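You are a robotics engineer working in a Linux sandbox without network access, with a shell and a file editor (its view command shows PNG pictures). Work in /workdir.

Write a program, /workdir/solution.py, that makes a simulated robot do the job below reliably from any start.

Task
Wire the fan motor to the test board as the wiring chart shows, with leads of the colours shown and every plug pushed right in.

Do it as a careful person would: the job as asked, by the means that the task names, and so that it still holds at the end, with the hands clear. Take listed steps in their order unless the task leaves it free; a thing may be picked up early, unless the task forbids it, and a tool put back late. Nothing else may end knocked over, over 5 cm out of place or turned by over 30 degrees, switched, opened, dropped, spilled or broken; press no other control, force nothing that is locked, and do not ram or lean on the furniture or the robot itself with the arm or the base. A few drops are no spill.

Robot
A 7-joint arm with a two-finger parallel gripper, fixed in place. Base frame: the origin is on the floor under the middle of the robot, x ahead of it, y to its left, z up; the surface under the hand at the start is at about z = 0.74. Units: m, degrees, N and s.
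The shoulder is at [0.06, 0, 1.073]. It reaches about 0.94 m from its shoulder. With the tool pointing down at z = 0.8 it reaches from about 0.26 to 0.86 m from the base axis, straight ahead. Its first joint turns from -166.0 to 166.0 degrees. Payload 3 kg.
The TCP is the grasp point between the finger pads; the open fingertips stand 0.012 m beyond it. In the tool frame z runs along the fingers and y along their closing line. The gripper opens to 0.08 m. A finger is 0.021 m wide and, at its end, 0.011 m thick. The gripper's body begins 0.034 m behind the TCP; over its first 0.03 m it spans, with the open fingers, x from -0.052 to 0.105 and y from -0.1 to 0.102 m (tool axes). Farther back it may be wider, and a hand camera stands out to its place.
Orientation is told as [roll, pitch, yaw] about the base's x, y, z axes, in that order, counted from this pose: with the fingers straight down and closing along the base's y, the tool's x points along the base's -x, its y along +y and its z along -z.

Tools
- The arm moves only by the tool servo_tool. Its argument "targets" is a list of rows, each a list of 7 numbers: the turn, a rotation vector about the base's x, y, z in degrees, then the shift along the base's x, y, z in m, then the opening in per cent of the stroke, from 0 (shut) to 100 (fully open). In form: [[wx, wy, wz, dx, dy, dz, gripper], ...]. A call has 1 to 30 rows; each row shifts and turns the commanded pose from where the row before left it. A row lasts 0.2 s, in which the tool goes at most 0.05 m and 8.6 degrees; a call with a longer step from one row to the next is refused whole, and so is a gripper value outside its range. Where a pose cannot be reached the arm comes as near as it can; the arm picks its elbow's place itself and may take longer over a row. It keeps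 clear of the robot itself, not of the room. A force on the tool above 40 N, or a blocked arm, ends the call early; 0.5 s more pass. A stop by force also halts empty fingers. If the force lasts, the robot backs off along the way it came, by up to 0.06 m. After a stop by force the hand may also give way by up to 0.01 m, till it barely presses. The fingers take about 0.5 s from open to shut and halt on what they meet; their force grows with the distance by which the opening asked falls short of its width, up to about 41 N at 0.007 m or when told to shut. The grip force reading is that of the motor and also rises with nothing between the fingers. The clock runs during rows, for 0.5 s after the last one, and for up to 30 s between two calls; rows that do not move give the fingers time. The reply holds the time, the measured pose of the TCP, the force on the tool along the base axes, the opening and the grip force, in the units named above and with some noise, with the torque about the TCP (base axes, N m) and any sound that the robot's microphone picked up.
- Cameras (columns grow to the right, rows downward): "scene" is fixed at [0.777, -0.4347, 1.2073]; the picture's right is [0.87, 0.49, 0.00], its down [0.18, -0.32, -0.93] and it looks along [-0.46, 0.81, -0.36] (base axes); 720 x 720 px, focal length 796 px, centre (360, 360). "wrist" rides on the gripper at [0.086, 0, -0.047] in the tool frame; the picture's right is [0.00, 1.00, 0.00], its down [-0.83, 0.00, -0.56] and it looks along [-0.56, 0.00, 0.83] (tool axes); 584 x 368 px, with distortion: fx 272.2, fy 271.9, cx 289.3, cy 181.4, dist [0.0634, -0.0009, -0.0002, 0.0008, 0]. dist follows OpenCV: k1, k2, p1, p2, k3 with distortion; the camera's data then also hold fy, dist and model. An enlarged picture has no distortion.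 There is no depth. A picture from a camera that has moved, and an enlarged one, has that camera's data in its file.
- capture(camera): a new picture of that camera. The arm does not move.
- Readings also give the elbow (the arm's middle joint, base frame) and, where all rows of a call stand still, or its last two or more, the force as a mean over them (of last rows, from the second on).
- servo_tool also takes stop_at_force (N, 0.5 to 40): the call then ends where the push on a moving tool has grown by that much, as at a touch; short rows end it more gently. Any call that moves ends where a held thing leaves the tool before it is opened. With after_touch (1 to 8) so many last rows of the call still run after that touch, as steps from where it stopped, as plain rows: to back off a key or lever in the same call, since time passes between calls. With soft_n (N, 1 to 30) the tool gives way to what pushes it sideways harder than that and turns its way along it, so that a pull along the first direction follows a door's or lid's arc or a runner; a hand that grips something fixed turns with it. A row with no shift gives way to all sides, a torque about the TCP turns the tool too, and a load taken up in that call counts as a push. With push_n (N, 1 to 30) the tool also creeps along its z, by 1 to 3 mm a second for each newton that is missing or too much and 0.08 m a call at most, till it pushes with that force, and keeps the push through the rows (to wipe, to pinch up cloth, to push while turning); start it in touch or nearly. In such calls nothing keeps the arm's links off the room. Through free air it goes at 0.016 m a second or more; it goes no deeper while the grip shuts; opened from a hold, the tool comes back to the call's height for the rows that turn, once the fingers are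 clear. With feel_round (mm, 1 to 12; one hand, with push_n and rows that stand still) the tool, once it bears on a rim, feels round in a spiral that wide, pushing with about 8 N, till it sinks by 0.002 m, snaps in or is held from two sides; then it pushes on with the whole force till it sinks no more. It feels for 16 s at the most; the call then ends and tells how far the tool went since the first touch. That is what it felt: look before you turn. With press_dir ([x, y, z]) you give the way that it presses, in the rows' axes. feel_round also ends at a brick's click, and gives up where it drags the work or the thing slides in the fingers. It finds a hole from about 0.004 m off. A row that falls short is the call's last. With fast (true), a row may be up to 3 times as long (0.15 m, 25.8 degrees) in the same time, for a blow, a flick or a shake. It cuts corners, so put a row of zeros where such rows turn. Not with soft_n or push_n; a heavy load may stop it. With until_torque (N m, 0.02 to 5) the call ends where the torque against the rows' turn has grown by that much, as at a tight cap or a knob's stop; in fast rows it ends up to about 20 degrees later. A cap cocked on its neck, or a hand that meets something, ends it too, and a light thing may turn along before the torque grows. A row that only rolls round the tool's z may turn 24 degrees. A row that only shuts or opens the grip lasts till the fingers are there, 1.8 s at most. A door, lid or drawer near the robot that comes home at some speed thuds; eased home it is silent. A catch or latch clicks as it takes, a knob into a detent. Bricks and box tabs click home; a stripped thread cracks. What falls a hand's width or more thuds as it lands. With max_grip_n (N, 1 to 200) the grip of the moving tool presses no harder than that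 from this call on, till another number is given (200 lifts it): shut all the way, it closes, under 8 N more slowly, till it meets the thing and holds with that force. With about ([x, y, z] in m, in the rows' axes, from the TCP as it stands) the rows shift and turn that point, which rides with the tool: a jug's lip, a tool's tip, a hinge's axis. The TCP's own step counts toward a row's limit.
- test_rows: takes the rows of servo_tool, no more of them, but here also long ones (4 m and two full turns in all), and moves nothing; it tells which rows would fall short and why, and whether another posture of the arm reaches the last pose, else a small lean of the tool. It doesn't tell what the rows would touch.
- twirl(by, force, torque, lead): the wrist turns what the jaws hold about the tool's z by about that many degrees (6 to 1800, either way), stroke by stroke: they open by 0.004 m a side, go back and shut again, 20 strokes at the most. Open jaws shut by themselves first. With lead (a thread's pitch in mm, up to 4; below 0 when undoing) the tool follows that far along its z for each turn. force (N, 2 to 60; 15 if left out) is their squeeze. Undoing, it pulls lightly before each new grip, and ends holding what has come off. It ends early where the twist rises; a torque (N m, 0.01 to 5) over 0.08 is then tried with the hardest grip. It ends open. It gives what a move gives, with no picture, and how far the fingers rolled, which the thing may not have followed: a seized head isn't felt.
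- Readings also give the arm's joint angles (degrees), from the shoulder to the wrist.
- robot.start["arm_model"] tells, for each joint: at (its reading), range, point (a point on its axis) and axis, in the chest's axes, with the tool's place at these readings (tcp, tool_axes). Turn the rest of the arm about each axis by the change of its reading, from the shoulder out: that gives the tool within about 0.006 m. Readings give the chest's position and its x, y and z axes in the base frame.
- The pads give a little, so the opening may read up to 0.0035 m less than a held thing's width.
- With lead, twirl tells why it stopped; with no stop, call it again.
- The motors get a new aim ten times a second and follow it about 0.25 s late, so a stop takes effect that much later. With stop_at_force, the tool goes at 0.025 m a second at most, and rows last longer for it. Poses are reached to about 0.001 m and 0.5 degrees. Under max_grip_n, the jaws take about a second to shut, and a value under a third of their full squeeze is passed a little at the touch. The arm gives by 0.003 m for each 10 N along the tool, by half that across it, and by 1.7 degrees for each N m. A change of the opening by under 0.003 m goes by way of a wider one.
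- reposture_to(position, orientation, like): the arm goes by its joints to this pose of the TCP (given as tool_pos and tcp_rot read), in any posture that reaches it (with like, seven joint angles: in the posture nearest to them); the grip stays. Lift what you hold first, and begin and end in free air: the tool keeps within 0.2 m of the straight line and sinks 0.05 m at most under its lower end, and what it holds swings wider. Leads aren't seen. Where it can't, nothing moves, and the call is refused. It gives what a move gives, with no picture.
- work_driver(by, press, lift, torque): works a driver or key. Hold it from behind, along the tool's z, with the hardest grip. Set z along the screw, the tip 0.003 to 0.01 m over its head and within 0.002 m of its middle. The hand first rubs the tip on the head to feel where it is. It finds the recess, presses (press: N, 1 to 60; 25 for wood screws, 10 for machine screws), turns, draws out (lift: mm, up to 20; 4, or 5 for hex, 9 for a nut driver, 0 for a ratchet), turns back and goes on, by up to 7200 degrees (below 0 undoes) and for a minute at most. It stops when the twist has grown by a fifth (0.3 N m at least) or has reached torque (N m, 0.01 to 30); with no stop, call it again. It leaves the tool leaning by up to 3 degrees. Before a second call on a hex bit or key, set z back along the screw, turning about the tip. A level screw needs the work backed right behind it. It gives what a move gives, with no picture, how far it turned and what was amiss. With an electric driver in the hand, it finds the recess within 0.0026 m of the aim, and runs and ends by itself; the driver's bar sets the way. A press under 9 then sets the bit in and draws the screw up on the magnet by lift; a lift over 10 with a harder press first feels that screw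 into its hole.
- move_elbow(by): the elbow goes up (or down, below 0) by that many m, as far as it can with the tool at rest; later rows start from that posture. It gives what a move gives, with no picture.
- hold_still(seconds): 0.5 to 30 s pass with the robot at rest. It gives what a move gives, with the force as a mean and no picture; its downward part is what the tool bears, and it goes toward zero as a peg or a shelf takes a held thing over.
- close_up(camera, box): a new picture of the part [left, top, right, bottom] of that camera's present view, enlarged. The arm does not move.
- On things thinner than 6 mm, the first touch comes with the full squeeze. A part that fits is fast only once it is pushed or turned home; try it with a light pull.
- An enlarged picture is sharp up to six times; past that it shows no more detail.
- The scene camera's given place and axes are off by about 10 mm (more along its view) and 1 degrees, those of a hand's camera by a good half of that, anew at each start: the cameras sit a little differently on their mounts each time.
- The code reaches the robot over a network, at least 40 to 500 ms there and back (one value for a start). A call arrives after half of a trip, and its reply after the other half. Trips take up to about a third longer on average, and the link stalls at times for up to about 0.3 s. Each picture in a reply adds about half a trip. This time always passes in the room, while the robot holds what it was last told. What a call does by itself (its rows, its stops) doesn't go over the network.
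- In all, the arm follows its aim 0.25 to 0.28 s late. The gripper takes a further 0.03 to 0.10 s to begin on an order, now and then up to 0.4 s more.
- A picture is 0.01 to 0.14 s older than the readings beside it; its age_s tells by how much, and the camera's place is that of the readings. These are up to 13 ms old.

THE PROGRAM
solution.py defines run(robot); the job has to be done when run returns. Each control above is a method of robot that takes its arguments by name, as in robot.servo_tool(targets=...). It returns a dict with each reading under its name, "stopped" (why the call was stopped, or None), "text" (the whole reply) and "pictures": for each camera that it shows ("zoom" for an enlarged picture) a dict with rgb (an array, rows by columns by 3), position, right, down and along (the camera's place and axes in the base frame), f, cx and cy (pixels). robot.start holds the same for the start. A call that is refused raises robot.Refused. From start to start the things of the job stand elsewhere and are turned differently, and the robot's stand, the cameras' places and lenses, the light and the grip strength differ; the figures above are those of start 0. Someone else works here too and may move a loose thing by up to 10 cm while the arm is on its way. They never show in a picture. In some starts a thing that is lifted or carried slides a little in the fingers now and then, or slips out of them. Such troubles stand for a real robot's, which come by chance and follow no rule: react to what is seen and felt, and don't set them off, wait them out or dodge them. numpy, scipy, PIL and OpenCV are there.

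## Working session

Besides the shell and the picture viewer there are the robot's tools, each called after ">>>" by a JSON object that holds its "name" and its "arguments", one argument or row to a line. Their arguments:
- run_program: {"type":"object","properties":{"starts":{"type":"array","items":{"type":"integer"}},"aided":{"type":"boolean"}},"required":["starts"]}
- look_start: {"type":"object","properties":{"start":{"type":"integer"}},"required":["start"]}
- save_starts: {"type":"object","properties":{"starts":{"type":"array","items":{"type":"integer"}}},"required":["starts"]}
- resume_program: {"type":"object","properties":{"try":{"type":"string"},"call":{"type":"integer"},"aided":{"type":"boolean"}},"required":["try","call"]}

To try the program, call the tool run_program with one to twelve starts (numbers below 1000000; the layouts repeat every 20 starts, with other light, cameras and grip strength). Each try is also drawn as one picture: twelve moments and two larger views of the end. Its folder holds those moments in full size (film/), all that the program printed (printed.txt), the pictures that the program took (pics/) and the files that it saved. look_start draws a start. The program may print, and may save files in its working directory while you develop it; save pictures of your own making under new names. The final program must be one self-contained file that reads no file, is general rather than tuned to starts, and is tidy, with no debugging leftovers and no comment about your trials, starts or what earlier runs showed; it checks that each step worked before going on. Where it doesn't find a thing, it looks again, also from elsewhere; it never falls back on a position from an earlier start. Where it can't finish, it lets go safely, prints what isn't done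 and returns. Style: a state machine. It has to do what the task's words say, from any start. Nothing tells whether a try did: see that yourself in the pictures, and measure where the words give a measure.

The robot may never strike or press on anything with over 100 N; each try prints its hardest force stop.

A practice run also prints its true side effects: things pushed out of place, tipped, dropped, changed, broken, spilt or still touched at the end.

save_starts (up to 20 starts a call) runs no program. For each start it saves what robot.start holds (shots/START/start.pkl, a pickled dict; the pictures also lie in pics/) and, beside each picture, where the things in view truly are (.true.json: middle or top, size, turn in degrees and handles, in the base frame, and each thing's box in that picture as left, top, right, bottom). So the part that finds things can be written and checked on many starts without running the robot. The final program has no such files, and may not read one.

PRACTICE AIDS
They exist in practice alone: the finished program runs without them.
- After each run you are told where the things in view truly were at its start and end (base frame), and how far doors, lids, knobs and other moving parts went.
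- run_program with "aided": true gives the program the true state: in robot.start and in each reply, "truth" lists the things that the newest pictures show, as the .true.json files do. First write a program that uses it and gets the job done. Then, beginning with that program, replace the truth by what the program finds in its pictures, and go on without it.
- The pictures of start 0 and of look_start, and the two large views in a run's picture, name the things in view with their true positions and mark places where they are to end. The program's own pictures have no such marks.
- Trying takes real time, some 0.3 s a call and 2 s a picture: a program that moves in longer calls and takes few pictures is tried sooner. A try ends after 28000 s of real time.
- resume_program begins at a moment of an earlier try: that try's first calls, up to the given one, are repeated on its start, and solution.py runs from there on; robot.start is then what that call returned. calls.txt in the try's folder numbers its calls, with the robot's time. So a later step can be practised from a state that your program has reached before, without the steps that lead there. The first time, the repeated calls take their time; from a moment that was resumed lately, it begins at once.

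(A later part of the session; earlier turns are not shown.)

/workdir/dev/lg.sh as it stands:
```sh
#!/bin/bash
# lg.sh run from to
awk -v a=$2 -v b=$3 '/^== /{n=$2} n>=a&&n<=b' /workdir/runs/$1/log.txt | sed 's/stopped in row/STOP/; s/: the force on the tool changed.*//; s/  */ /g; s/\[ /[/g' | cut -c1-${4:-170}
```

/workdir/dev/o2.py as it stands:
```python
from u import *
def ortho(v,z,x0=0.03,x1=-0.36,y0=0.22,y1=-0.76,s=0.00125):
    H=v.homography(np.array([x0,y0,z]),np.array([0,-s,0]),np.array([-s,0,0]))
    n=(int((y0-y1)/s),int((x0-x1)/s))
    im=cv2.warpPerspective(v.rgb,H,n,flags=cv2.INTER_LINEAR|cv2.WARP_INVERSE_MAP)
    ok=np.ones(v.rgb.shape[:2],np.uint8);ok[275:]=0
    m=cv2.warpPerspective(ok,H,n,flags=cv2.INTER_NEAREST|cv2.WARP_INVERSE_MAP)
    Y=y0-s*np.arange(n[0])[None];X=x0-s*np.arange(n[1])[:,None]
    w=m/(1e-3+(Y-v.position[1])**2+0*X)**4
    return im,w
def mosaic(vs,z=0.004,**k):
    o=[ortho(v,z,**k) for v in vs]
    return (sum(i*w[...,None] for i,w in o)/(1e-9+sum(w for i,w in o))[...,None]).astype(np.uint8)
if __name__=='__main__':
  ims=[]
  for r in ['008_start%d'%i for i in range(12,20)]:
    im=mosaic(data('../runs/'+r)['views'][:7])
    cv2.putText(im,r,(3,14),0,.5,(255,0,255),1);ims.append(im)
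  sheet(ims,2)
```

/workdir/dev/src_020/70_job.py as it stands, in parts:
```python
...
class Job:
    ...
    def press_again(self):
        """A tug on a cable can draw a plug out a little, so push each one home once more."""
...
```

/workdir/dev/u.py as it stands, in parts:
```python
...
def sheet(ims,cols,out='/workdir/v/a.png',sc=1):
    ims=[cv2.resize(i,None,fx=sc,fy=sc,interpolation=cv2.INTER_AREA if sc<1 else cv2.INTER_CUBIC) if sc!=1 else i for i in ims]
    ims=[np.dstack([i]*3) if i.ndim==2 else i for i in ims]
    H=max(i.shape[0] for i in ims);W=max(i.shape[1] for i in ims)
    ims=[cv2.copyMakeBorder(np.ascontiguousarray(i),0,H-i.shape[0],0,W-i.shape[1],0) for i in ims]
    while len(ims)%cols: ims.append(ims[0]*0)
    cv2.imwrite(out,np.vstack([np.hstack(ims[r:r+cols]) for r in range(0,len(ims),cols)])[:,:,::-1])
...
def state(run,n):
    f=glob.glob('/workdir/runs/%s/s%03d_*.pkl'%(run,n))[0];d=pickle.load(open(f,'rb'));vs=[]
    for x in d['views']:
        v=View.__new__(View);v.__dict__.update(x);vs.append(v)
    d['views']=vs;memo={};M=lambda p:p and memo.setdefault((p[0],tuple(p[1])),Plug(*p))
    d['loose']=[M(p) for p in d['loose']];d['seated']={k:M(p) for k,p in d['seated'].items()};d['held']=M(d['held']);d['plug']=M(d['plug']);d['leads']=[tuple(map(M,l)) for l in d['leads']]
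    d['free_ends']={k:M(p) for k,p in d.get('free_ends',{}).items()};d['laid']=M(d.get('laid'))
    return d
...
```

```bash
cd /workdir && dev/lg.sh 020_start166 190 232 200
```

```text
== 190 insert t=1859 real=1819
 t1860 p [-51.6 -524. 53. ] aim-p [-0.4 1. -0.8] [-0.3 -5.1 -0.3] F [-0.4 0.1 -0.6] op 0.0108 36.7 
 t1862 p [-47. -523.6 52.8] aim-p [-0. 0.6 -0.6] [-0.3 -5. -0.3] F [0.8 -0.1 0.4] op 0.0108 37.6 
 t1863 p [-41.4 -522.8 52.7] aim-p [-0.7 0.4 -1.1] [-0.4 -5. -0.3] F [0.4 0.2 0.8] op 0.0108 37.4 
 t1864 p [-35.6 -524.1 52.8] aim-p [-0. 1.7 -1.3] [-0.2 -4.7 -0.3] F [-1.7 0.7 0.7] op 0.0108 37.3 STOP 3
!! # F
!! depth 0.001266202036025027 snap
== 191 push_home t=1871 real=1833
 t1872 p [-18.5 -523. 56.6] aim-p [-0.1 0.1 0. ] [0.2 -4.1 -0.8] F [-0.6 -0.6 0.3] op 0.0108 37.5 
 t1874 p [-18.4 -523.1 56.5] aim-p [-0. 0.2 0.1] [0.3 -3.8 -0.7] F [-0.9 0.8 -0.8] op 0.0108 36.8 STOP 5
!! depth 0.0014366413570758596 snap
== 192 release t=1874 real=1836
 t1875 p [-18.4 -523.1 56.5] aim-p [0. 0. 0.] [0.3 -3.8 -0.6] F [-0.4 0.4 -0.4] op 0.0108 37.1 
 t1876 p [-18.4 -523.1 56.6] aim-p [0. 0. -0.1] [0.3 -3.8 -0.6] F [-0.2 0.3 0. ] op 0.0219 0.1 
 t1877 p [-30.9 -522.3 105.7] aim-p [0.5 -0.8 0.8] [0.3 -3.8 -0.6] F [-0.1 0.2 -0.2] op 0.0219 0.0 
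== 193 survey t=1877 real=1840
 
== 194 press_again t=1895 real=1851
 t1901 p [-19.4 -523.5 97.5] aim-p [-2.2 0.6 0.2] [-0.1 -6. 0. ] F [0.4 -0.5 -0.2] op 0.0217 0.1 
 t1903 p [-22. -523.6 75.2] aim-p [-1.8 1.2 -0.2] [-0.1 -6. 0. ] F [-0.6 0.1 0.5] op 0.0217 0.1 
 t1904 p [-21.3 -522.6 51.7] aim-p [-2. 0.8 0.8] [-0.1 -6. 0. ] F [0.3 -0.3 0.6] op 0.0217 0.1 
 t1906 p [-21.5 -522.8 51.9] aim-p [-1.9 1.1 0.6] [-0.1 -6.1 -0.1] F [1.6 -1. 0. ] op 0.0118 7.1 
 t1907 p [-21.4 -522.8 51.9] aim-p [-1.9 1. 0.6] [-0.2 -6.2 -0.2] F [2.9 -1.8 0.2] op 0.0107 37.3 
 t1909 p [-21.3 -523.2 52. ] aim-p [-0. 1.5 0.5] [0.1 -5.8 -0.2] F [-0.1 -0.4 -0.6] op 0.0106 36.8 STOP 5
 t1910 p [-21.3 -523.2 52. ] aim-p [0. 0. 0.] [0.1 -5.7 -0.1] F [-3.9 0.5 1.4] op 0.0106 37.0 
 t1912 p [-20.4 -523.3 51.8] aim-p [-0.8 0.1 0.2] [0.1 -5.7 -0.1] F [-1.4 0. 0.5] op 0.0219 0.2 
 t1913 p [-32. -523.5 102.7] aim-p [-1.3 0.4 -0.7] [0.1 -5.7 -0.1] F [-0.5 -0.1 -0.5] op 0.0219 0.1 
!! # P14 0.1
== 195 press_again t=1913 real=1865
 t1915 p [-21.1 -486.9 98.3] aim-p [-0.5 1. -0.6] [-0.1 -6.1 -0.1] F [0. 0.4 0.2] op 0.0219 0.0 
 t1916 p [-20.5 -485.6 74.4] aim-p [-1.7 0.6 -0.2] [-0.1 -6.1 -0.1] F [-0.2 -0.1 -0.6] op 0.0219 0.1 
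 t1918 p [-22. -486.6 52.6] aim-p [-1.3 1.2 -0.1] [-0.1 -6.1 -0.1] F [-0.4 -0.8 0.6] op 0.0219 0.0 
 t1920 p [-21.6 -485.9 52.5] aim-p [-1.6 0.6 0. ] [-0.1 -6.1 -0.1] F [0.3 -0.2 0.1] op 0.0117 7.3 
 t1922 p [-21.6 -485.9 52.5] aim-p [-1.6 0.6 0. ] [-0.1 -6.1 -0.1] F [0.2 -0.5 -0.1] op 0.0109 36.9 
 t1924 p [-21.5 -486.3 52.5] aim-p [-0. 1. 0.] [0.1 -5.8 0. ] F [-1. -0.6 0.4] op 0.0109 36.9 STOP 5
 t1925 p [-21.5 -486.3 52.5] aim-p [0. 0. 0.] [0.2 -5.7 0. ] F [-3.8 1.4 1.1] op 0.0109 37.2 
 t1926 p [-20.5 -486.8 52.8] aim-p [-1. 0.4 -0.3] [0.2 -5.7 0. ] F [-1.5 0.5 0.5] op 0.0219 0.1 
 t1928 p [-34.2 -487.1 103.4] aim-p [0.7 0.8 -0.9] [0.2 -5.8 0. ] F [0.8 -0.4 -0.1] op 0.0219 0.0 
!! # P13 0.1
== 196 press_again t=1928 real=1879
 t1929 p [-21.9 -449.4 98.4] aim-p [0.2 0.4 -0.7] [0. -6.2 0. ] F [0. 0.5 0.1] op 0.0219 0.0 
 t1931 p [-21.3 -448.9 74. ] aim-p [-0.2 0.4 0.1] [0. -6.2 -0.1] F [-0.8 0.1 -0.3] op 0.0219 0.2 
 t1932 p [-20.9 -450. 59.9] aim-p [-0.8 1.4 0. ] [0. -6.2 -0.1] F [-0.9 -0.2 1.7] op 0.022 0.5 STOP 5
 t1934 p [-20.7 -450. 56.8] aim-p [-1.1 1.4 0. ] [0. -6.2 -0.1] F [-1.4 0.6 1.9] op 0.022 0.5 STOP 2
 t1935 p [-21. -449.2 54.6] aim-p [-0.8 0.6 -1.8] [-0.1 -6.3 0. ] F [-1.6 0.5 4.1] op 0.0219 0.1 
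 t1936 p [-21.4 -448.7 53.3] aim-p [-0.4 0.1 -0.5] [0.1 -6.1 0.2] F [-0.9 1. 3.1] op 0.0163 6.8 
!! HARD 2: the force on the tool passed its limit at 40 N (the readings a
!! heard pop
 t1938 p [-21.9 -440.9 54.5] aim-p [0. 0. 0.] [0.6 -5.7 0. ] F [-2.2 5. 5. ] op 0.0124 34.5 pop STOP 2: the force on the tool passed its limit at 40 N (the 
 t1940 p [-22.6 -439.9 57.3] aim-p [0. -1. -2.8] [0.9 -5.2 -0.3] F [-6.6 4.4 9.2] op 0.0108 28.5 STOP 5
 t1941 p [-21.4 -440.1 61.8] aim-p [-1.2 0.2 -4.5] [0.7 -5.6 0.1] F [-4.2 4.6 9. ] op 0.0059 11.1 
 t1943 p [-21.1 -440. 63.7] aim-p [-1.5 0.1 -6.4] [0.8 -5.7 0.2] F [-1. -0.1 1.1] op 0.0217 0.1 
 t1945 p [-33.6 -441.3 107.5] aim-p [-1. 1.4 -0.2] [1. -5.3 -0.4] F [-0.6 0.3 -0.9] op 0.0218 0.2 
!! # P12 -0.7
== 197 press_again t=1945 real=1901
 t1946 p [-20.7 -413.9 98.1] aim-p [-1. 1.9 -0.4] [0.1 -6. 0.3] F [0.4 0.3 -0.2] op 0.0218 0.0 
 t1948 p [-21.5 -412.2 74.1] aim-p [-1.2 2.2 0.3] [0.1 -6. 0.2] F [0.2 -0.5 -0.2] op 0.0218 0.1 
 t1949 p [-22.3 -413. 64.7] aim-p [-0.5 3.1 0. ] [-0. -5.9 0.2] F [-1.1 -0. 1.5] op 0.0218 0.4 STOP 5
 t1950 p [-22.6 -411.7 62.9] aim-p [-0.1 1.8 0. ] [-0.1 -5.9 0.2] F [-1.9 0.9 2.5] op 0.0218 0.2 STOP 3
 t1952 p [-22.3 -412.3 61.9] aim-p [-0.5 2.4 0. ] [-0. -5.9 0.2] F [-2.8 -0.3 2.1] op 0.0218 0.5 STOP 2
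 t1953 p [-20.8 -413.5 62.6] aim-p [-1.5 1.2 -0.7] [0.1 -6. 0.3] F [0. 1.3 1. ] op 0.0215 0.2 
 t1954 p [-20.8 -413.7 62.6] aim-p [-1.5 1.3 -0.7] [0.1 -6. 0.3] F [0.4 1.9 1.7] op 0.0215 0.0 
 t1955 p [-34.7 -413.8 110.7] aim-p [0.4 1.5 1.2] [-0. -6. 0.3] F [-0.7 0.6 -0.8] op 0.0216 0.1 
!! # P11 None
== 198 press_again t=1955 real=1916
 t1957 p [-19.9 -335.2 96.7] aim-p [-2.1 2.2 1.3] [0. -6.1 0. ] F [0.1 0.8 0.1] op 0.0216 0.2 
 t1959 p [-22.9 -332.8 75.6] aim-p [-1.2 2.1 0.6] [0. -6.1 0. ] F [0.4 0.5 -0.5] op 0.0216 0.0 
 t1960 p [-22.4 -332.6 53.5] aim-p [-0.9 1.7 0.1] [0. -6.1 0. ] F [-0.2 -0.1 -0.8] op 0.0216 0.1 
 t1962 p [-22.5 -332.8 53.6] aim-p [-0.7 1.8 -0. ] [0. -6.1 0. ] F [-0.1 -0.1 -0.2] op 0.0115 8.2 
 t1964 p [-22.4 -332.8 53.6] aim-p [-0.8 1.9 -0. ] [0. -6.1 0. ] F [-0.1 -0.4 0. ] op 0.0106 37.3 
 t1965 p [-22.2 -333.1 53.6] aim-p [-0. 2.2 -0. ] [0.1 -5.7 0. ] F [-0.1 -0.5 1.1] op 0.0106 36.9 STOP 5
 t1967 p [-22.4 -333.3 53.7] aim-p [0.2 0.2 -0.1] [-0. -6. 0.3] F [-2.4 1.6 0.8] op 0.0106 36.9 
 t1968 p [-21.7 -334.7 53.3] aim-p [-0.5 1.6 0.3] [-0. -6. 0.3] F [-0.8 0.7 0.1] op 0.022 0.0 
 t1969 p [-35. -335. 102.9] aim-p [0.9 1.8 0.7] [-0. -6. 0.3] F [-0.6 -0.3 -0.7] op 0.022 0.0 
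!! # P10 0.3
== 199 press_again t=1969 real=1922
 t1970 p [-21.5 -297.6 97.7] aim-p [-0.5 1.6 0.3] [-0. -6. 0.3] F [0.4 0.7 -0.2] op 0.022 0.1 
 t1972 p [-22.2 -296.1 75.7] aim-p [-0.3 1.6 -0.5] [-0. -6. 0.3] F [0.4 -0.5 0.3] op 0.022 0.2 
 t1974 p [-22.5 -296. 52.7] aim-p [0.2 1.6 -0.2] [0. -5.9 0.3] F [-0.1 -0.6 0.4] op 0.022 0.0 
 t1977 p [-22.4 -296.2 52.9] aim-p [0.1 1.8 -0.4] [-0. -6. 0.3] F [0. -0.1 0.1] op 0.0116 7.7 
 t1978 p [-22.4 -296.2 52.9] aim-p [0.1 1.8 -0.4] [-0. -6. 0.3] F [-0.1 -0.3 -0.2] op 0.0111 36.7 
 t1980 p [-22.3 -296.3 52.9] aim-p [-0. 2. -0.4] [-0. -5.7 0.2] F [-1.1 0.1 0.8] op 0.0111 36.8 STOP 5
 t1981 p [-22.3 -296.5 52.9] aim-p [-0. 0.1 0. ] [-0. -5.7 0.4] F [-2.3 2.2 0.7] op 0.0111 37.6 
 t1982 p [-21.7 -298.3 52.8] aim-p [-0.6 1.9 0.1] [-0. -5.7 0.4] F [-0.3 0.3 0.4] op 0.0218 0.1 
 t1984 p [-34. -298. 102.6] aim-p [-0.3 1.7 0.3] [0. -5.8 0.4] F [-0.2 -0.2 -0.6] op 0.0218 0.0 
!! # P9 0.1
== 200 press_again t=1984 real=1929
 t1985 p [-21.8 -260.4 97.2] aim-p [-0.2 1.4 0.8] [-0.1 -6.2 0.2] F [0.3 0.4 -0.5] op 0.0218 0.0 
 t1987 p [-21.7 -259.4 75.8] aim-p [-0.5 1.7 -0.1] [-0.1 -6.2 0.2] F [0.1 0.6 -0.3] op 0.0218 0.0 
 t1988 p [-21. -259.4 53.3] aim-p [-1.5 2.2 -0.4] [-0.1 -6.2 0.2] F [0.4 0. 0.2] op 0.0218 0.2 
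 t1990 p [-22. -259. 53.3] aim-p [-0.5 1.7 -0.4] [-0.1 -6.2 0.2] F [-0.3 0.2 0.1] op 0.0112 7.1 
 t1992 p [-22. -259. 53.3] aim-p [-0.5 1.7 -0.4] [-0.1 -6.2 0.2] F [-0.4 0.3 -0.2] op 0.0106 37.4 
 t1993 p [-21.9 -259.2 53.3] aim-p [-0. 1.9 -0.4] [0. -5.7 0.1] F [-0.5 0.6 -0.1] op 0.0106 36.8 STOP 5
 t1995 p [-21.8 -259.2 53.3] aim-p [-0.1 0.1 0. ] [-0. -5.7 0.3] F [-2.2 2.1 0.2] op 0.0106 37.2 
 t1996 p [-21.3 -260.6 53.7] aim-p [-0.6 1.5 -0.4] [-0. -5.7 0.3] F [-0.4 0.5 0. ] op 0.0218 0.1 
 t1997 p [-33.7 -260.8 103.6] aim-p [-0.2 1.6 -0.3] [-0. -5.7 0.3] F [-0.1 -0.6 -0.1] op 0.0218 0.1 
!! # P8 0.1
== 201 press_again t=1997 real=1935
 t1999 p [-21.4 -224.2 98.3] aim-p [-0.6 2.2 -0.3] [-0.2 -6.1 0.3] F [-0.1 0.9 -0.3] op 0.0218 0.0 
 t2000 p [-21.6 -221.5 74.5] aim-p [-1. 1.7 0.1] [-0.2 -6.1 0.3] F [0.2 -0.5 -0.7] op 0.0218 0.1 
 t2002 p [-23. -222.6 52.9] aim-p [-0. 2.3 0.2] [-0.2 -6.1 0.3] F [-0.6 0.7 -0.4] op 0.0218 0.0 
 t2004 p [-23. -222.5 53. ] aim-p [0. 2.2 0.1] [-0.2 -6.1 0.3] F [0. -0.1 0.2] op 0.0117 6.6 
 t2005 p [-23. -222.5 53. ] aim-p [0. 2.2 0.1] [-0.2 -6.1 0.3] F [0.1 -0.4 0.1] op 0.0108 37.2 
 t2007 p [-22.7 -222.2 53. ] aim-p [-0. 1.9 0.1] [-0.2 -5.7 0.2] F [-1.1 0.9 0.3] op 0.0108 37.1 STOP 5
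 t2008 p [-22.7 -222.4 53. ] aim-p [-0. 0.1 0. ] [-0.1 -5.6 0.4] F [-1.9 2.3 0.1] op 0.0108 37.1 
 t2009 p [-22.4 -224.2 53.1] aim-p [-0.4 1.9 -0.1] [-0.3 -6.1 0.4] F [-0.3 0.8 0.1] op 0.0216 0.0 
 t2010 p [-34.2 -224.1 101.8] aim-p [-0.5 1.8 1.2] [-0.4 -6.1 0.4] F [0.6 0.1 -1.1] op 0.0216 0.2 
!! # P7 0.3
== 202 press_again t=2010 real=1943
 t2012 p [-21.8 -186.6 97. ] aim-p [-0.2 1.6 1. ] [-0.3 -6.1 0.2] F [0.5 0.9 -0.1] op 0.0216 0.0 
 t2014 p [-21.8 -184.8 76. ] aim-p [-0.4 1.4 -0.1] [-0.3 -6.2 0.2] F [0.7 -0.3 0.6] op 0.0216 0.1 
 t2015 p [-21.4 -184.7 53.1] aim-p [-1. 1.1 -0.2] [-0.3 -6.1 0.2] F [-0.6 0.3 -0.2] op 0.0216 0.1 
 t2017 p [-21.6 -184.9 53. ] aim-p [-0.8 1.4 -0.1] [-0.3 -6.1 0.2] F [0.1 -0.3 -0. ] op 0.0112 7.8 
 t2018 p [-21.5 -185. 53. ] aim-p [-0.9 1.4 -0.1] [-0.3 -6.1 0.2] F [-0. -0.6 0. ] op 0.0109 37.2 
 t2020 p [-21.5 -185.2 53.1] aim-p [-0. 1.6 -0.2] [-0.3 -5.8 0.1] F [-0.6 -0.6 -0.2] op 0.0109 37.0 STOP 5
 t2022 p [-21.5 -185.3 53.1] aim-p [-0. 0.1 0. ] [-0.3 -5.7 0.3] F [-1.6 2.5 0.2] op 0.0109 36.7 
 t2023 p [-21.2 -186.6 52.9] aim-p [-0.3 1.4 0.2] [-0.5 -6.2 0.3] F [-0.3 0.5 -0. ] op 0.0216 0.0 
 t2024 p [-33.7 -186.5 103.2] aim-p [0.2 1.3 -0.1] [-0.5 -6.2 0.3] F [0.4 -1. -0.6] op 0.0216 0.1 
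!! # P6 0.1
== 203 press_again t=2024 real=1950
 t2026 p [-21.1 -149.1 98.7] aim-p [-0.9 1.1 -0.7] [-0.1 -6.3 -0.1] F [0.4 0.7 -0.2] op 0.0216 0.0 
 t2027 p [-22.4 -148.6 75.1] aim-p [-0.5 1.7 -0.9] [-0.1 -6.3 -0.1] F [-0.1 0.7 0.4] op 0.0216 0.0 
 t2029 p [-22.1 -148.2 52.7] aim-p [-0.3 1.9 -0.6] [-0.1 -6.3 -0.1] F [0.1 0.4 -0.1] op 0.0216 0.1 
 t2031 p [-22.2 -148.4 52.9] aim-p [-0.3 2.1 -0.8] [-0.1 -6.3 0.2] F [0.1 -0.5 0. ] op 0.0114 6.1 
 t2032 p [-22.2 -148.4 52.9] aim-p [-0.3 2.1 -0.8] [-0.1 -6.3 0.2] F [0. -0.4 -0.1] op 0.0107 36.9 
 t2034 p [-22. -148.2 53. ] aim-p [-0. 1.9 -0.9] [-0.1 -5.9 0.1] F [-0.7 0.1 -1.2] op 0.0107 36.9 STOP 5
 t2035 p [-22. -148.4 53.1] aim-p [-0. 0.1 -0.1] [-0.1 -5.7 0.3] F [-0.8 2.6 -0.1] op 0.0107 37.1 
 t2036 p [-21.6 -149.8 53.8] aim-p [-0.4 1.6 -0.8] [-0.3 -6.2 0.3] F [-0.2 0.4 -0.2] op 0.0219 0.1 
 t2037 p [-33.9 -150.1 104.1] aim-p [-0.1 1.8 -1.1] [-0.3 -6.2 0.3] F [0.3 -0.7 -0.3] op 0.0219 0.1 
!! # P5 0.2
== 204 press_again t=2037 real=1956
 t2039 p [-21.8 -112.1 99.3] aim-p [-0.2 1.1 -1.3] [-0.2 -6.2 0.2] F [-0.3 0.5 -0.4] op 0.0219 0.1 
 t2040 p [-21.6 -111.6 75.1] aim-p [-0.6 1.7 -1.5] [-0.2 -6.2 0.2] F [-0.5 -0.2 0.1] op 0.0219 0.1 
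 t2042 p [-21.6 -111.6 52.2] aim-p [-1. 2.3 -0.7] [-0.2 -6.2 0.2] F [0.6 -0.1 -0.1] op 0.0219 0.1 
 t2044 p [-21.6 -111.7 52.3] aim-p [-1. 2.4 -0.8] [-0.2 -6.2 0.2] F [0.2 -0.1 0.1] op 0.0116 6.4 
 t2045 p [-21.6 -111.7 52.3] aim-p [-1. 2.4 -0.8] [-0.2 -6.2 0.2] F [0. 0.1 -0. ] op 0.011 36.5 
 t2047 p [-21.5 -111.4 52.3] aim-p [-0. 2.1 -0.8] [-0.3 -5.8 0.2] F [-0.6 0.6 -0.5] op 0.011 36.5 STOP 5
 t2048 p [-21.4 -111.6 52.4] aim-p [-0.1 0.2 -0.1] [-0.2 -5.7 0.5] F [0.6 3.4 -0.3] op 0.011 37.3 
 t2050 p [-21.1 -113.1 53.2] aim-p [-0.4 1.7 -0.9] [-0.5 -6.2 0.5] F [0.3 0.9 -0.4] op 0.0218 0.1 
 t2051 p [-33.4 -112.8 103. ] aim-p [-0.1 1.4 -0.7] [-0.4 -6.2 0.5] F [-0.4 -0.3 -0.9] op 0.0218 0.1 
!! # P4 0.1
== 205 press_again t=2051 real=1963
 t2052 p [-21.6 -74.9 98.3] aim-p [-0.4 0.9 -0.3] [0. -6.1 0. ] F [-0.2 0.8 0.1] op 0.0218 0.0 
 t2054 p [-22.2 -74.6 74.9] aim-p [-0.2 1.5 -0.3] [0. -6.1 0. ] F [0.2 -0.6 -0.1] op 0.0218 0.0 
 t2056 p [-22.1 -75. 53.5] aim-p [-0. 2.4 -0.8] [0. -6.2 0. ] F [0.6 -0.3 0.2] op 0.0218 0.1 
 t2058 p [-21.9 -73.9 53.7] aim-p [-0.2 1.4 -1. ] [0. -6.2 0. ] F [0.1 0.3 0. ] op 0.0117 7.2 
 t2059 p [-22. -74. 53.7] aim-p [-0.2 1.4 -1. ] [0. -6.2 0. ] F [0.2 0.5 0.2] op 0.0109 36.9 
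 t2060 p [-21.8 -74. 53.7] aim-p [-0. 1.5 -1. ] [0. -5.8 0. ] F [-0.5 -0.1 1.1] op 0.0109 36.7 STOP 5
 t2062 p [-21.8 -74.2 53.7] aim-p [-0. 0.1 0. ] [-0. -5.7 0.2] F [-0.6 2.4 -2.1] op 0.0109 36.8 
 t2063 p [-21.5 -75.6 54.6] aim-p [-0.3 1.6 -0.9] [-0.2 -6.2 0.3] F [0.1 0.5 -0.7] op 0.0219 0.0 
 t2064 p [-33. -75.8 104.2] aim-p [-0.8 1.8 -0.5] [-0.2 -6.2 0.3] F [0.2 0.1 0.7] op 0.0219 0.1 
!! # P3 0.2
== 206 press_again t=2064 real=1969
 t2066 p [-22.5 -38.8 98.7] aim-p [0.5 1.8 -0.7] [-0.2 -6.2 0.3] F [0.3 0.2 -0. ] op 0.0219 0.1 
 t2067 p [-21.1 -36.4 74.3] aim-p [-0.4 1.2 -0.1] [-0.2 -6.1 0.3] F [0. 0. -0.5] op 0.0219 0.0 
 t2069 p [-21.3 -37.6 53.1] aim-p [-1.1 1.9 -0.2] [-0.2 -6.2 0.3] F [-0.8 -0.8 -0.5] op 0.0219 0.0 
 t2071 p [-21.5 -37.5 52.9] aim-p [-0.9 1.8 -0. ] [-0.2 -6.2 0.3] F [-0.1 0.2 0.2] op 0.0117 7.3 
 t2072 p [-21.5 -37.5 52.9] aim-p [-0.9 1.8 -0. ] [-0.2 -6.2 0.3] F [-0.1 0.3 -0.1] op 0.0111 37.0 
 t2074 p [-21.4 -37.3 53. ] aim-p [-0. 1.5 -0.1] [-0.3 -5.8 0.3] F [-1.6 1.1 0.7] op 0.0111 37.1 STOP 5
 t2075 p [-21.4 -37.4 53. ] aim-p [-0. 0.1 0. ] [-0.2 -5.8 0.4] F [-1.8 2.2 0.3] op 0.0111 36.8 
 t2076 p [-20.6 -39.2 53.3] aim-p [-0.8 1.9 -0.3] [-0.2 -5.8 0.4] F [-0.4 0.8 0.2] op 0.0219 0.1 
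 t2078 p [-32.7 -38.7 103.3] aim-p [-0.7 1.4 -0.3] [-0.2 -5.8 0.4] F [-0. 0.3 -0.1] op 0.0219 0.0 
!! # P2 0.1
== 207 press_again t=2078 real=1975
 t2079 p [-20.7 -0.8 98.7] aim-p [-1.3 0.8 -0.7] [-0.4 -6.3 0.4] F [0.7 0.8 -0. ] op 0.0219 0.2 
 t2081 p [-23.1 -0.9 75. ] aim-p [-0.2 1.8 -0.8] [-0.4 -6.3 0.3] F [0.7 0.6 -0.1] op 0.0219 0.0 
 t2082 p [-21.4 0.4 53.2] aim-p [-0.8 1.4 -1. ] [-0.4 -6.3 0.3] F [-0.4 0.4 -0.1] op 0.0219 0.0 
 t2084 p [-21.4 -0. 53.2] aim-p [-0.8 1.8 -1. ] [-0.4 -6.3 0.3] F [-0. -0.4 0.1] op 0.0114 7.3 
 t2085 p [-21.5 -0.1 53.2] aim-p [-0.7 1.8 -1. ] [-0.4 -6.3 0.3] F [-0.2 -0.3 -0.3] op 0.0108 36.6 
 t2087 p [-21.4 -0.2 53.3] aim-p [-0. 2. -1.1] [-0.2 -5.9 0.2] F [-1.3 0.8 -0.1] op 0.0108 36.9 STOP 5
 t2088 p [-21.4 -0.6 53.4] aim-p [0.1 0.4 -0.1] [-0.1 -5.9 0.5] F [0.5 3.7 -0. ] op 0.0108 37.0 
 t2090 p [-20.8 -2.8 54.3] aim-p [-0.6 2.5 -1. ] [-0.1 -6. 0.5] F [-0.2 0.5 0. ] op 0.0218 0.0 
 t2091 p [-33.2 -3.3 103. ] aim-p [-0.1 3.1 0.3] [-0.1 -5.9 0.5] F [0.5 0.1 -0.2] op 0.0218 0.0 
!! # P1 0.1
== 208 survey t=2091 real=1982
!! The plug has come out of socket 12.
 r0.66(-11,-439,46;-13)
!! # B12(-11,-439,46;-13)
== 209 choose t=2129 real=2019
 red [-11. -439. 46.] yaw -14 -> (6, 12) cost 4.35 gap 0.016 [0. -6. -41.] [-103.6 -371.8 23.8] entry [-10. 0. 14.] lay aside 3.7800000000000002
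== 210 approach t=2129 real=2022
 t2152 p [-112.3 -374.1 105.3] aim-p [-0.9 2.7 -0.3] [-0.3 -6.2 -41.1] F [0.4 -0.5 0.2] op 0.0797 0.1 
== 211 reach t=2152 real=2028
 t2153 p [-112.8 -374.1 78. ] aim-p [-0.4 2.8 -0. ] [-0.3 -6.1 -41.2] F [0.3 -0.1 -0.2] op 0.0 27.9 
 t2156 p [-112.9 -370.6 38. ] aim-p [-0.7 2. -0.3] [-0.3 -6.1 -41.2] F [1.1 -0.1 1.2] op 0.0 27.7 
 t2157 p [-105. -370.5 38.3] aim-p [-0.4 1.6 -0.8] [-0.4 -6.1 -41.2] F [0.5 -0.2 -0.3] op 0.0 27.7 
 t2158 p [-105. -370.5 38.4] aim-p [-0.5 1.7 -0.9] [-0.3 -6.1 -41.2] F [0.1 -0.2 -0.1] op 0.016 0.1 
 t2162 p [-104.2 -371. 23.3] aim-p [0. 0.9 -0.4] [-0.3 -6.1 -41.2] F [-0.3 -0.1 0.2] op 0.016 0.1 
== 212 take t=2162 real=2036
 t2164 p [-104.2 -371. 23.6] aim-p [0. 0.9 -0.7] [-0.3 -6.1 -41.2] F [0. 0.1 0.3] op 0.0033 7.8 
 t2165 p [-104.2 -371. 23.6] aim-p [0. 0.9 -0.7] [-0.3 -6.1 -41.2] F [-0.3 -0.1 -0.1] op 0.0028 16.8 
 t2167 p [-104.3 -371.2 43.7] aim-p [0.2 1. -0.8] [-0.3 -6.1 -41.2] F [-0.7 -0. 0.3] op 0.0028 16.8 
 t2168 p [-104.4 -371.1 43.7] aim-p [0.3 1. -0.8] [-0.3 -6.1 -41.2] F [-0.6 0.7 0.2] op 0.002 37.6 
== 213 put_down t=2168 real=2045
 t2172 p [-103. -372.3 83.7] aim-p [-1.1 2.2 -0. ] [-0.3 -6.1 -41.2] F [2.7 -2.1 -2.4] op 0.002 37.0 STOP 4
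 t2173 p [-103.5 -373. 86.5] aim-p [-0.7 2.9 -0. ] [-0.3 -6.1 -41.2] F [2.1 -2.4 0.1] op 0.002 36.8 STOP 1
 t2174 p [-103.2 -373.3 89.6] aim-p [-0.9 3.2 -0. ] [-0.3 -6.1 -41.2] F [6.8 -5.8 -0.5] op 0.002 37.3 STOP 1
 t2175 p [-103.3 -373.2 89.7] aim-p [0. 0. 0.] [-0.3 -6.1 -41.2] F [3.5 -3.2 -0.3] op 0.002 37.4 STOP 1
 t2176 p [-103.3 -373.4 89.4] aim-p [-0. 0.1 0. ] [-0.3 -6.1 -41.2] F [-1. 0.6 0.8] op 0.002 37.5 STOP 1
 t2182 p [-104.5 -370.5 15.6] aim-p [0.1 -1.7 -0.6] [-0.2 -6.3 -41.2] F [2.8 -2.9 2.9] op 0.002 37.0 
 t2183 p [-105.7 -369.9 14.6] aim-p [1.4 -2.3 0.4] [-0.2 -6.3 -41.2] F [0.7 -0.7 0.9] op 0.0237 0.1 
 t2184 p [-107.4 -367.7 14.9] aim-p [1.6 -2.2 -0.3] [-0.2 -6.3 -41.2] F [0.1 -0.5 1.2] op 0.0237 0.2 
 t2187 p [-107.8 -367.3 59.5] aim-p [2.1 -2.6 0.5] [-0.2 -6.3 -41.2] F [0.5 0.6 0.7] op 0.0241 0.2 
 t2188 p [-109.8 -365. 59.4] aim-p [2.1 -2.3 0.1] [-0.2 -6.3 -41.2] F [-0.1 -0.1 0.3] op 0.0241 0.1 
 t2191 p [-109.4 -364.1 110. ] aim-p [1.6 -3.2 -0. ] [-0.2 -6.3 -41.2] F [0.4 0.1 -0.1] op 0.0241 0.1 
== 214 survey t=2191 real=2073
!! # ends [5.7]
 r0.46(-12,-438,49;-19)
!! # B12(-12,-438,49;-19)
== 215 choose t=2228 real=2107
 red [-12. -438. 49.] yaw -20 -> (6, 12) cost 4.40 gap 0.016 [0. -6. -29.] [-167.6 -330.2 13.6] entry [-1. 0. 8.] lay aside 4.38
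== 216 approach t=2228 real=2110
 t2248 p [-170. -328.1 105. ] aim-p [1.7 -1.7 -0. ] [0.2 -6.1 -29.6] F [-0.2 0.4 0.2] op 0.08 0.1 
== 217 reach t=2248 real=2116
 t2250 p [-169.6 -328. 77.8] aim-p [1.3 -1.8 0.2] [0.3 -6.2 -29.6] F [0.5 0.1 0. ] op 0.0001 28.7 
 t2253 p [-168.5 -329.3 20.7] aim-p [1.4 -2.4 1.2] [0.3 -6.2 -29.6] F [-1.1 -0.6 0.6] op 0.0001 28.6 
 t2254 p [-168.5 -329.3 20.7] aim-p [1.4 -2.4 1.2] [0.3 -6.2 -29.6] F [-0.1 -0.1 -0.2] op 0.0161 0.0 
 t2257 p [-167.2 -330.4 13.9] aim-p [1. -2.3 0.9] [0.3 -6.2 -29.6] F [-0.1 0.2 0.1] op 0.0161 0.0 
== 218 take t=2257 real=2121
 t2259 p [-167.2 -330.4 13.9] aim-p [1. -2.3 0.9] [0.3 -6.2 -29.6] F [0.1 0.1 0. ] op 0.003 7.3 
 t2260 p [-167.2 -330.4 13.9] aim-p [1. -2.3 0.9] [0.3 -6.2 -29.6] F [0.1 -0. 0.1] op 0.0026 16.8 
 t2262 p [-167.3 -330.6 34.1] aim-p [1.1 -2.1 0.7] [0.3 -6.2 -29.6] F [0.1 0.3 -0.3] op 0.0026 16.8 
 t2263 p [-167.2 -330.7 34. ] aim-p [1. -2. 0.8] [0.3 -6.2 -29.6] F [-0.3 -0.1 0.1] op 0.002 36.9 
== 219 put_down t=2263 real=2129
 t2268 p [-166.5 -331.4 113.3] aim-p [0.3 -1.3 0. ] [0.3 -6.3 -29.6] F [1.1 -1.6 -1.9] op 0.0019 37.3 STOP 6
 t2269 p [-165.6 -332.1 125.2] aim-p [-0.5 -0.6 0. ] [0.3 -6.3 -29.6] F [3. -1.4 -4.1] op 0.0019 37.5 STOP 2
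 t2271 p [-165.3 -332.4 133.3] aim-p [-0.9 -0.2 0. ] [0.3 -6.3 -29.6] F [3.7 -4. -5.5] op 0.0019 36.4 STOP 2
 t2275 p [-168. -330.2 45.8] aim-p [1.3 -1.4 -0.8] [0.3 -6.2 -29.6] F [0.4 -0.3 -0.4] op 0.0019 37.1 
 t2278 p [-168. -329.3 15.8] aim-p [1.2 -2.4 -0.8] [0.3 -6.2 -29.6] F [0.5 0.1 -1.1] op 0.0019 37.1 
 t2279 p [-168. -329.3 15.9] aim-p [1.3 -2.4 -0.9] [0.3 -6.2 -29.6] F [-0.1 0.1 0.2] op 0.0238 0.1 
 t2280 p [-169.2 -327.6 16. ] aim-p [1.1 -1.7 -0.1] [0.3 -6.3 -29.6] F [-0.4 -0.3 -0.2] op 0.0238 0.0 
 t2283 p [-169.5 -327.2 60.8] aim-p [1.5 -2.1 -0.8] [0.3 -6.3 -29.6] F [0.9 0.2 1. ] op 0.0238 0.0 
 t2284 p [-170.7 -325.4 61.8] aim-p [1.2 -1.8 -1. ] [0.3 -6.2 -29.6] F [-0.1 0.1 -0.4] op 0.0238 0.0 
 t2287 p [-170.8 -325.7 110.9] aim-p [1.3 -1.6 -0.9] [0.3 -6.3 -29.6] F [0.8 0.1 0.7] op 0.0238 0.1 
== 220 survey t=2287 real=2151
 r0.56(-12,-437,49;-18)
!! # B12(-12,-437,49;-18)
== 221 choose t=2323 real=2185
 red [-13. -185. 45.] yaw 0 -> (6, 12) cost 0.70 gap 0.024 [0. -6. 0.] [-21.3 -185. 53. ] entry [-1. 0. 14.] plug in 0.7
== 222 approach t=2323 real=2189
 t2342 p [-23.7 -182.4 108. ] aim-p [0.9 -2.6 -1. ] [0.2 -5.9 -0.4] F [0.4 0.4 -0.1] op 0.0799 0.1 
== 223 reach t=2342 real=2195
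 t2344 p [-23.9 -182.1 82.9] aim-p [1.1 -2.9 -0.9] [-0.1 -6.2 -0.4] F [-0. 0.1 -0. ] op 0.0 28.5 
 t2346 p [-23.2 -185.3 66.4] aim-p [1.5 -2.7 -0.3] [0. -6.1 -0.4] F [-0.2 -0.8 0.4] op 0.0 29.4 
 t2347 p [-23.3 -185.2 66.5] aim-p [1.6 -2.7 -0.4] [-0.1 -6.1 -0.4] F [-0.2 0. 0. ] op 0.0243 0.1 
 t2349 p [-20.8 -185.5 53.4] aim-p [1. -2.3 -0.8] [-0.1 -6.1 -0.4] F [-0.6 -0.4 0. ] op 0.0243 0.0 
== 224 take t=2349 real=2197
 t2351 p [-20.8 -185.2 53.4] aim-p [1. -2.5 -0.8] [0. -6.1 -0.3] F [-0. 0.1 -0. ] op 0.0116 7.7 
 t2352 p [-20.8 -185.2 53.4] aim-p [1. -2.5 -0.8] [0. -6.1 -0.3] F [-0.1 0.1 -0.1] op 0.011 17.3 
!! heard pop
 t2354 p [-47.9 -183.5 54.7] aim-p [0.9 -1.7 -1.3] [0. -6.1 -0.3] F [1.2 0.1 -0.2] op 0.011 16.8 pop 
 t2356 p [-47.6 -182.6 74.7] aim-p [0.6 -2.6 -1.3] [-0.1 -6.1 -0.3] F [-0.3 -0.1 -0.4] op 0.011 17.1 
 t2357 p [-47.6 -182.6 74.5] aim-p [0.6 -2.6 -1.1] [0. -6.1 -0.3] F [-0. 0.1 -0.1] op 0.0109 36.9 
== 225 unplug t=2357 real=2203
== 226 lift t=2357 real=2203
 t2361 p [-100.9 -182.9 121. ] aim-p [0.9 -2.3 -1. ] [0.1 27.8 -0.4] F [-0.5 0.2 0.4] op 0.0109 36.1 
 t2369 p [-100.5 -182.7 320.7] aim-p [0.5 -2.5 -0.7] [0.2 27.7 -0.4] F [-0.2 -0.8 -0.9] op 0.0109 37.0 
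 t2373 p [-121.5 -184. 382.5] aim-p [0. 0. 0.] [0.1 15.2 0.1] F [1.5 -3.3 -2. ] op 0.0109 36.9 STOP 6
 t2375 p [-125.9 -185.4 394. ] aim-p [0. 0. 0.] [-0. 12.1 -0.2] F [1.4 -3.8 -5.5] op 0.0109 37.0 STOP 2
!! Setback: the lead caught on something.
== 227 put_down t=2375 real=2226
 t2388 p [-125.2 -183. 127.6] aim-p [-0.7 -2.4 -1.4] [0. 12.2 -0.4] F [0.4 -0.5 -0.5] op 0.0109 36.9 
 t2389 p [-140.7 -167.5 128.2] aim-p [0.5 -2.9 -2. ] [-0. -6.3 -0.1] F [-0.3 0.1 0.5] op 0.0109 36.5 
 t2393 p [-142.3 -167.9 46.5] aim-p [-0.4 -2.5 -1.5] [-0. -6.2 -0.2] F [0.4 -0.1 -0.3] op 0.0109 37.0 
 t2396 p [-143.1 -168.7 16.9] aim-p [0.3 -1.8 -1.9] [-0. -6.2 -0.2] F [-0.1 -0.1 0.9] op 0.0109 36.8 
 t2397 p [-143.2 -168.6 17. ] aim-p [0.4 -1.8 -2. ] [0. -6.2 -0.1] F [0. 0.3 0.1] op 0.0238 0.1 
 t2398 p [-143.3 -166.1 18.4] aim-p [0.1 -2.5 -1.4] [-0. -6.2 -0.2] F [-1.4 0.3 0.1] op 0.0238 0.1 
 t2401 p [-143.4 -165.4 62. ] aim-p [0.2 -3.2 -2. ] [0. -6.2 -0.1] F [-0.4 -0.3 -0.4] op 0.0238 0.0 
 t2402 p [-143.3 -162.5 64.6] aim-p [-0.1 -2.9 -2.6] [-0. -6.2 -0.2] F [0.3 0.4 -0.5] op 0.0238 0.0 
 t2404 p [-143.5 -163.2 112.3] aim-p [0.1 -2.2 -2.3] [-0. -6.2 -0.2] F [0.1 0.1 -0.4] op 0.0238 0.1 
== 228 survey t=2404 real=2262
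 r0.78(-137,-160,6;-27) r0.52(-14,-436,54;-20)
== 229 choose t=2441 real=2297
 red [-137. -160. 6.] yaw -27 -> (6, 12) cost 3.27 gap 0.017 [-0. -6. -27.] [-140.6 -158.4 17.2] entry [12. -6. 11.] plug in 0.0
== 230 approach t=2441 real=2303
 t2464 p [-129.5 -162.5 106.3] aim-p [1.2 -2.3 -1.3] [0.1 -5.8 -27.4] F [0.2 -0.8 0. ] op 0.0796 0.1 
== 231 reach t=2464 real=2308
 t2465 p [-129.2 -162.7 79.5] aim-p [0.9 -2.1 -1.5] [0.2 -5.9 -27.5] F [0.1 0.2 -0.1] op 0.0 28.5 
 t2468 p [-127.1 -165.5 28.5] aim-p [-0.4 -1.5 -2.1] [0.2 -5.9 -27.5] F [-0.1 0.1 -0.6] op 0.0 29.0 
 t2470 p [-141.7 -157.4 28.5] aim-p [-0.3 -2. -2.6] [0.2 -5.9 -27.5] F [-0. 0.4 -0.2] op 0.0 28.9 
 t2471 p [-141.6 -157.4 28.5] aim-p [-0.4 -1.9 -2.6] [0.2 -5.9 -27.5] F [-0.1 0.2 0. ] op 0.017 0.0 
 t2473 p [-140.9 -157.8 16.8] aim-p [-0.1 -2.5 -2.2] [0.2 -5.9 -27.5] F [-1.5 0.4 0.4] op 0.017 0.1 
== 232 take t=2473 real=2314
 t2474 p [-141.1 -157.8 16.9] aim-p [0.1 -2.5 -2.3] [0.2 -5.9 -27.5] F [-0. 0.2 0.1] op 0.0112 13.6 
 t2475 p [-141. -157.9 17. ] aim-p [-0. -2.4 -2.4] [0.2 -5.9 -27.5] F [-0.3 0. 0.4] op 0.0112 16.9 
 t2477 p [-141.6 -157.8 36.4] aim-p [0.6 -2.5 -1.8] [0.2 -5.9 -27.5] F [-0.9 -0.4 0.7] op 0.0112 17.1 
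 t2479 p [-141.3 -157.9 37. ] aim-p [0.3 -2.4 -2.4] [0.2 -5.9 -27.5] F [-0.2 0. -0.1] op 0.0108 33.0 
```

```bash
cd /workdir && dev/r <<'E'
from o2 import *
ims=[]
for n in (193,208,228):
    d=state('020_start166',n)
    im=mosaic(d['views'][:7],z=0.04,y0=-0.15,y1=-0.60,x1=-0.22,s=0.0005)
    ims.append(im)
sheet(ims,1)
E
```

```text
(no output)
```

View /workdir/v/a.png

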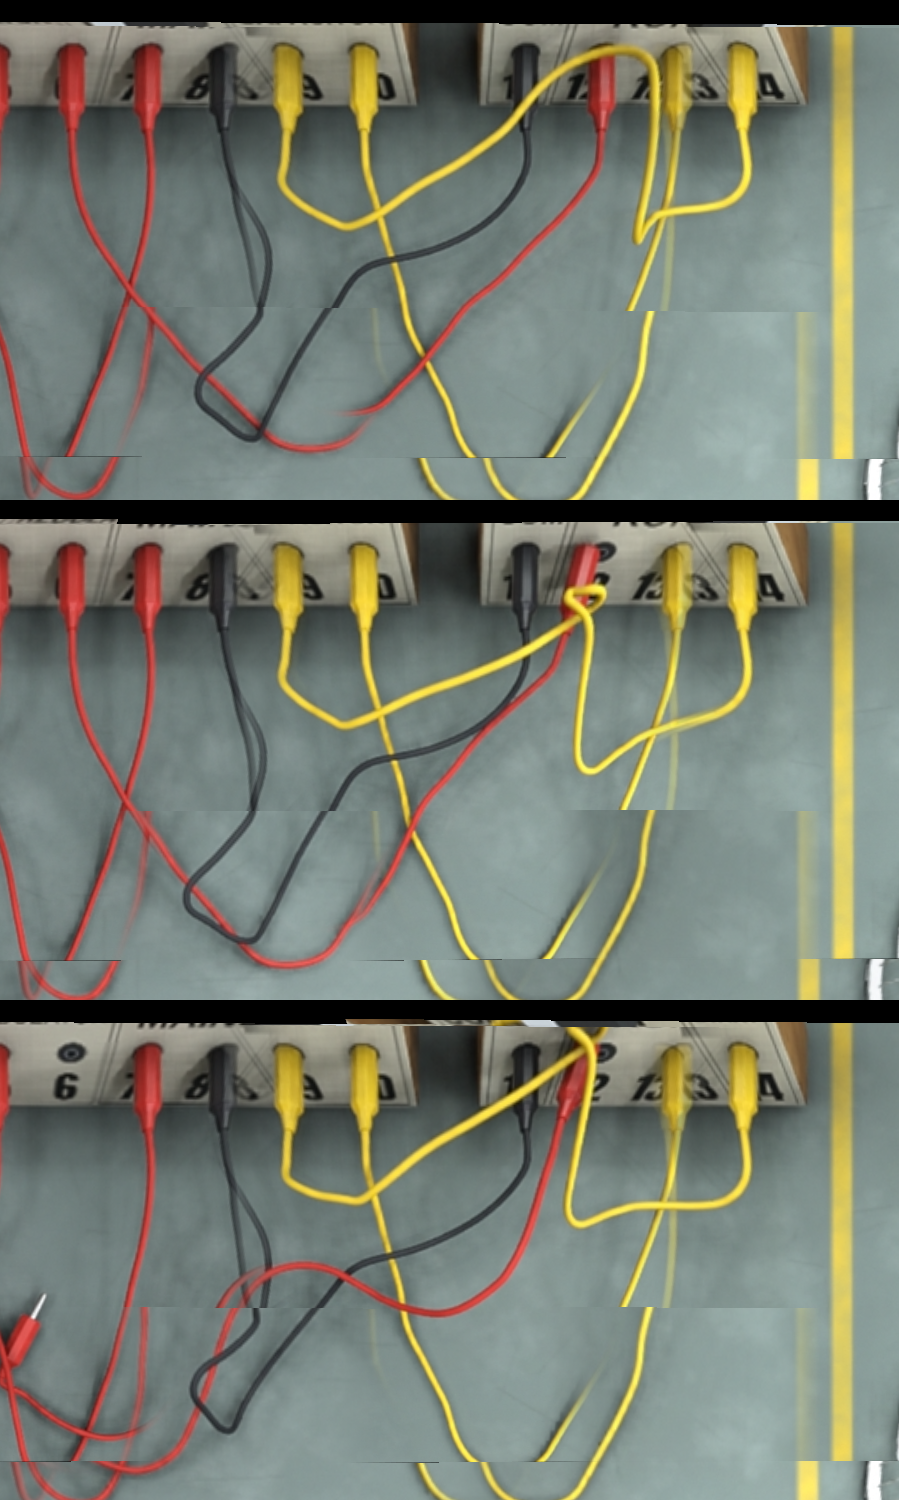

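```bash
cd /workdir && python3 - <<'E'
import glob,re,collections
tot=0;bad=[]
for r in sorted(glob.glob('runs/0[12]*')):
    try: L=open(r+'/log.txt').read()
    except: continue
    for m in re.finditer(r'== (\d+) press_again(.*?)(?=^== |\Z)',L,re.S|re.M):
        b=m.group(2);tot+=1
        p=re.search(r'# P(\d+) (\S+)',b)
        ops=re.findall(r' op (\S+) (\S+)',b)
        tr=p and p.group(2)
        if tr in(None,'None') or abs(float(tr))>0.7 or 'snap' in b or 'pop' in b or 'HARD' in b or any(0.0129<float(o)<0.02 for o,_ in ops):
            print(r,m.group(1),p and p.groups(),'snap' in b,'pop' in b,[o for o,_ in ops])
print(tot)
E
grep -l "come out" runs/0*/log.txt | while read f; do echo $f $(grep -c "come out" $f); done
```

```text
runs/014_start126 170 None False False ['0.0214', '0.0214', '0.0116', '0.0112', '0.0112', '0.0112', '0.0222', '0.0222', '0.0222', '0.0222', '0.0117', '0.0111', '0.0111', '0.0111', '0.0223', '0.0223', '0.0223', '0.0223', '0.0115', '0.0111', '0.011', '0.011', '0.022', '0.022', '0.022', '0.022', '0.0116', '0.0113', '0.0112', '0.0112', '0.0221', '0.0221', '0.0221', '0.0221', '0.0118', '0.0112', '0.0111', '0.0111', '0.0222', '0.0222', '0.0222', '0.0222', '0.0116', '0.0109', '0.0109', '0.0109', '0.022', '0.022', '0.022', '0.022', '0.0117', '0.0108', '0.0107', '0.0107', '0.0221', '0.0221', '0.0221', '0.0221', '0.0115', '0.0112', '0.0112', '0.0112', '0.022', '0.022', '0.022', '0.022', '0.0115', '0.0109', '0.0109', '0.0109', '0.0221', '0.0221', '0.0221', '0.0221', '0.0116', '0.0113', '0.0112', '0.0112', '0.022', '0.022', '0.022', '0.022', '0.0118', '0.0111', '0.0111', '0.0111', '0.0221', '0.0221', '0.0221', '0.0221', '0.0117', '0.0113', '0.0113', '0.0113', '0.0221', '0.0221', '0.0221', '0.0221', '0.0114', '0.011', '0.011', '0.011', '0.0218',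 '0.0218', '0.0218', '0.0218', '0.0114', '0.0113', '0.0113', '0.0113', '0.022', '0.022']
runs/014_start140 192 None False False ['0.0218', '0.0218', '0.0113', '0.0111', '0.0111', '0.011', '0.0217', '0.0217', '0.0217', '0.0217', '0.0119', '0.0109', '0.0108', '0.0108', '0.0217', '0.0217', '0.0217', '0.0217', '0.0115', '0.0107', '0.0106', '0.0106', '0.0219', '0.0219', '0.0219', '0.0219', '0.0112', '0.0109', '0.0108', '0.0108', '0.0218', '0.0218', '0.0218', '0.0218', '0.0116', '0.0108', '0.0108', '0.0108', '0.0219', '0.0219', '0.0219', '0.0219', '0.0117', '0.0109', '0.0108', '0.0108', '0.0221', '0.0221', '0.0221', '0.0221', '0.0118', '0.0106', '0.0106', '0.0106', '0.0219', '0.0219', '0.0219', '0.0219', '0.0115', '0.011', '0.0109', '0.0109', '0.022', '0.022', '0.022', '0.022', '0.0116', '0.0109', '0.0109', '0.0109', '0.022', '0.022', '0.022', '0.022', '0.0118', '0.0109', '0.0108', '0.0108', '0.0216', '0.0216', '0.0216', '0.0216', '0.0115', '0.0111', '0.011', '0.011', '0.0217', '0.0217', '0.0217', '0.0217', '0.0116', '0.0107', '0.0106', '0.0106', '0.0218', '0.0218', '0.0218', '0.0218', '0.0116', '0.011', '0.011', '0.011', '0.0217', '0.0217', '0.0217', '0.0217', '0.0118', '0.0107', '0.0107', '0.0107', '0.0217', '0.0217']
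runs/018_start141 191 ('5', '1.2') False False ['0.022', '0.022', '0.022', '0.0114', '0.011', '0.011', '0.011', '0.0219', '0.0219']
runs/018_start142 159 ('13', '0.8') False False ['0.0221', '0.0221', '0.0221', '0.0113', '0.0108', '0.0108', '0.0108', '0.0218', '0.0218']
runs/018_start142 163 ('9', '0.8') False False ['0.0218', '0.0218', '0.0218', '0.0112', '0.0108', '0.0108', '0.0108', '0.0219', '0.0219']
runs/018_start142 166 ('6', '1.1') False False ['0.0216', '0.0216', '0.0216', '0.0113', '0.011', '0.011', '0.011', '0.0221', '0.0221']
runs/018_start153 186 ('9', '0.1') False False ['0.0222', '0.0222', '0.0222', '0.0137', '0.0125', '0.0126', '0.0126', '0.0216', '0.0216']
runs/018_start153 187 ('8', '0.9') False False ['0.0216', '0.0216', '0.0216', '0.0116', '0.0113', '0.0113', '0.0113', '0.0221', '0.0221']
runs/018_start155 180 ('11', '1.0') False False ['0.0219', '0.0219', '0.0219', '0.0122', '0.0111', '0.0112', '0.0112', '0.0221', '0.0221']
runs/018_start155 183 ('8', '1.1') False False ['0.0222', '0.0222', '0.0222', '0.0118', '0.011', '0.011', '0.011', '0.022', '0.022']
runs/018_start157 163 ('8', '1.6') False False ['0.0219', '0.0219', '0.0219', '0.0144', '0.0127', '0.0126', '0.0126', '0.0216', '0.0216']
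runs/019_start151 187 ('4', '1.1') False False ['0.0214', '0.0214', '0.0214', '0.0118', '0.0109', '0.0109', '0.0109', '0.0219', '0.0219']
runs/020_start160 162 ('2', '1.5') False False ['0.0219', '0.0219', '0.0219', '0.0115', '0.0111', '0.0111', '0.0111', '0.0218', '0.0218']
runs/020_start166 196 ('12', '-0.7') False True ['0.0219', '0.0219', '0.022', '0.022', '0.0219', '0.0163', '0.0124', '0.0108', '0.0059', '0.0217', '0.0218']
runs/020_start166 197 ('11', 'None') False False ['0.0218', '0.0218', '0.0218', '0.0218', '0.0218', '0.0215', '0.0215', '0.0216']
394
runs/011_start102/log.txt 2
runs/011_start104/log.txt 2
runs/019_start151/log.txt 1
runs/020_start166/log.txt 1
```

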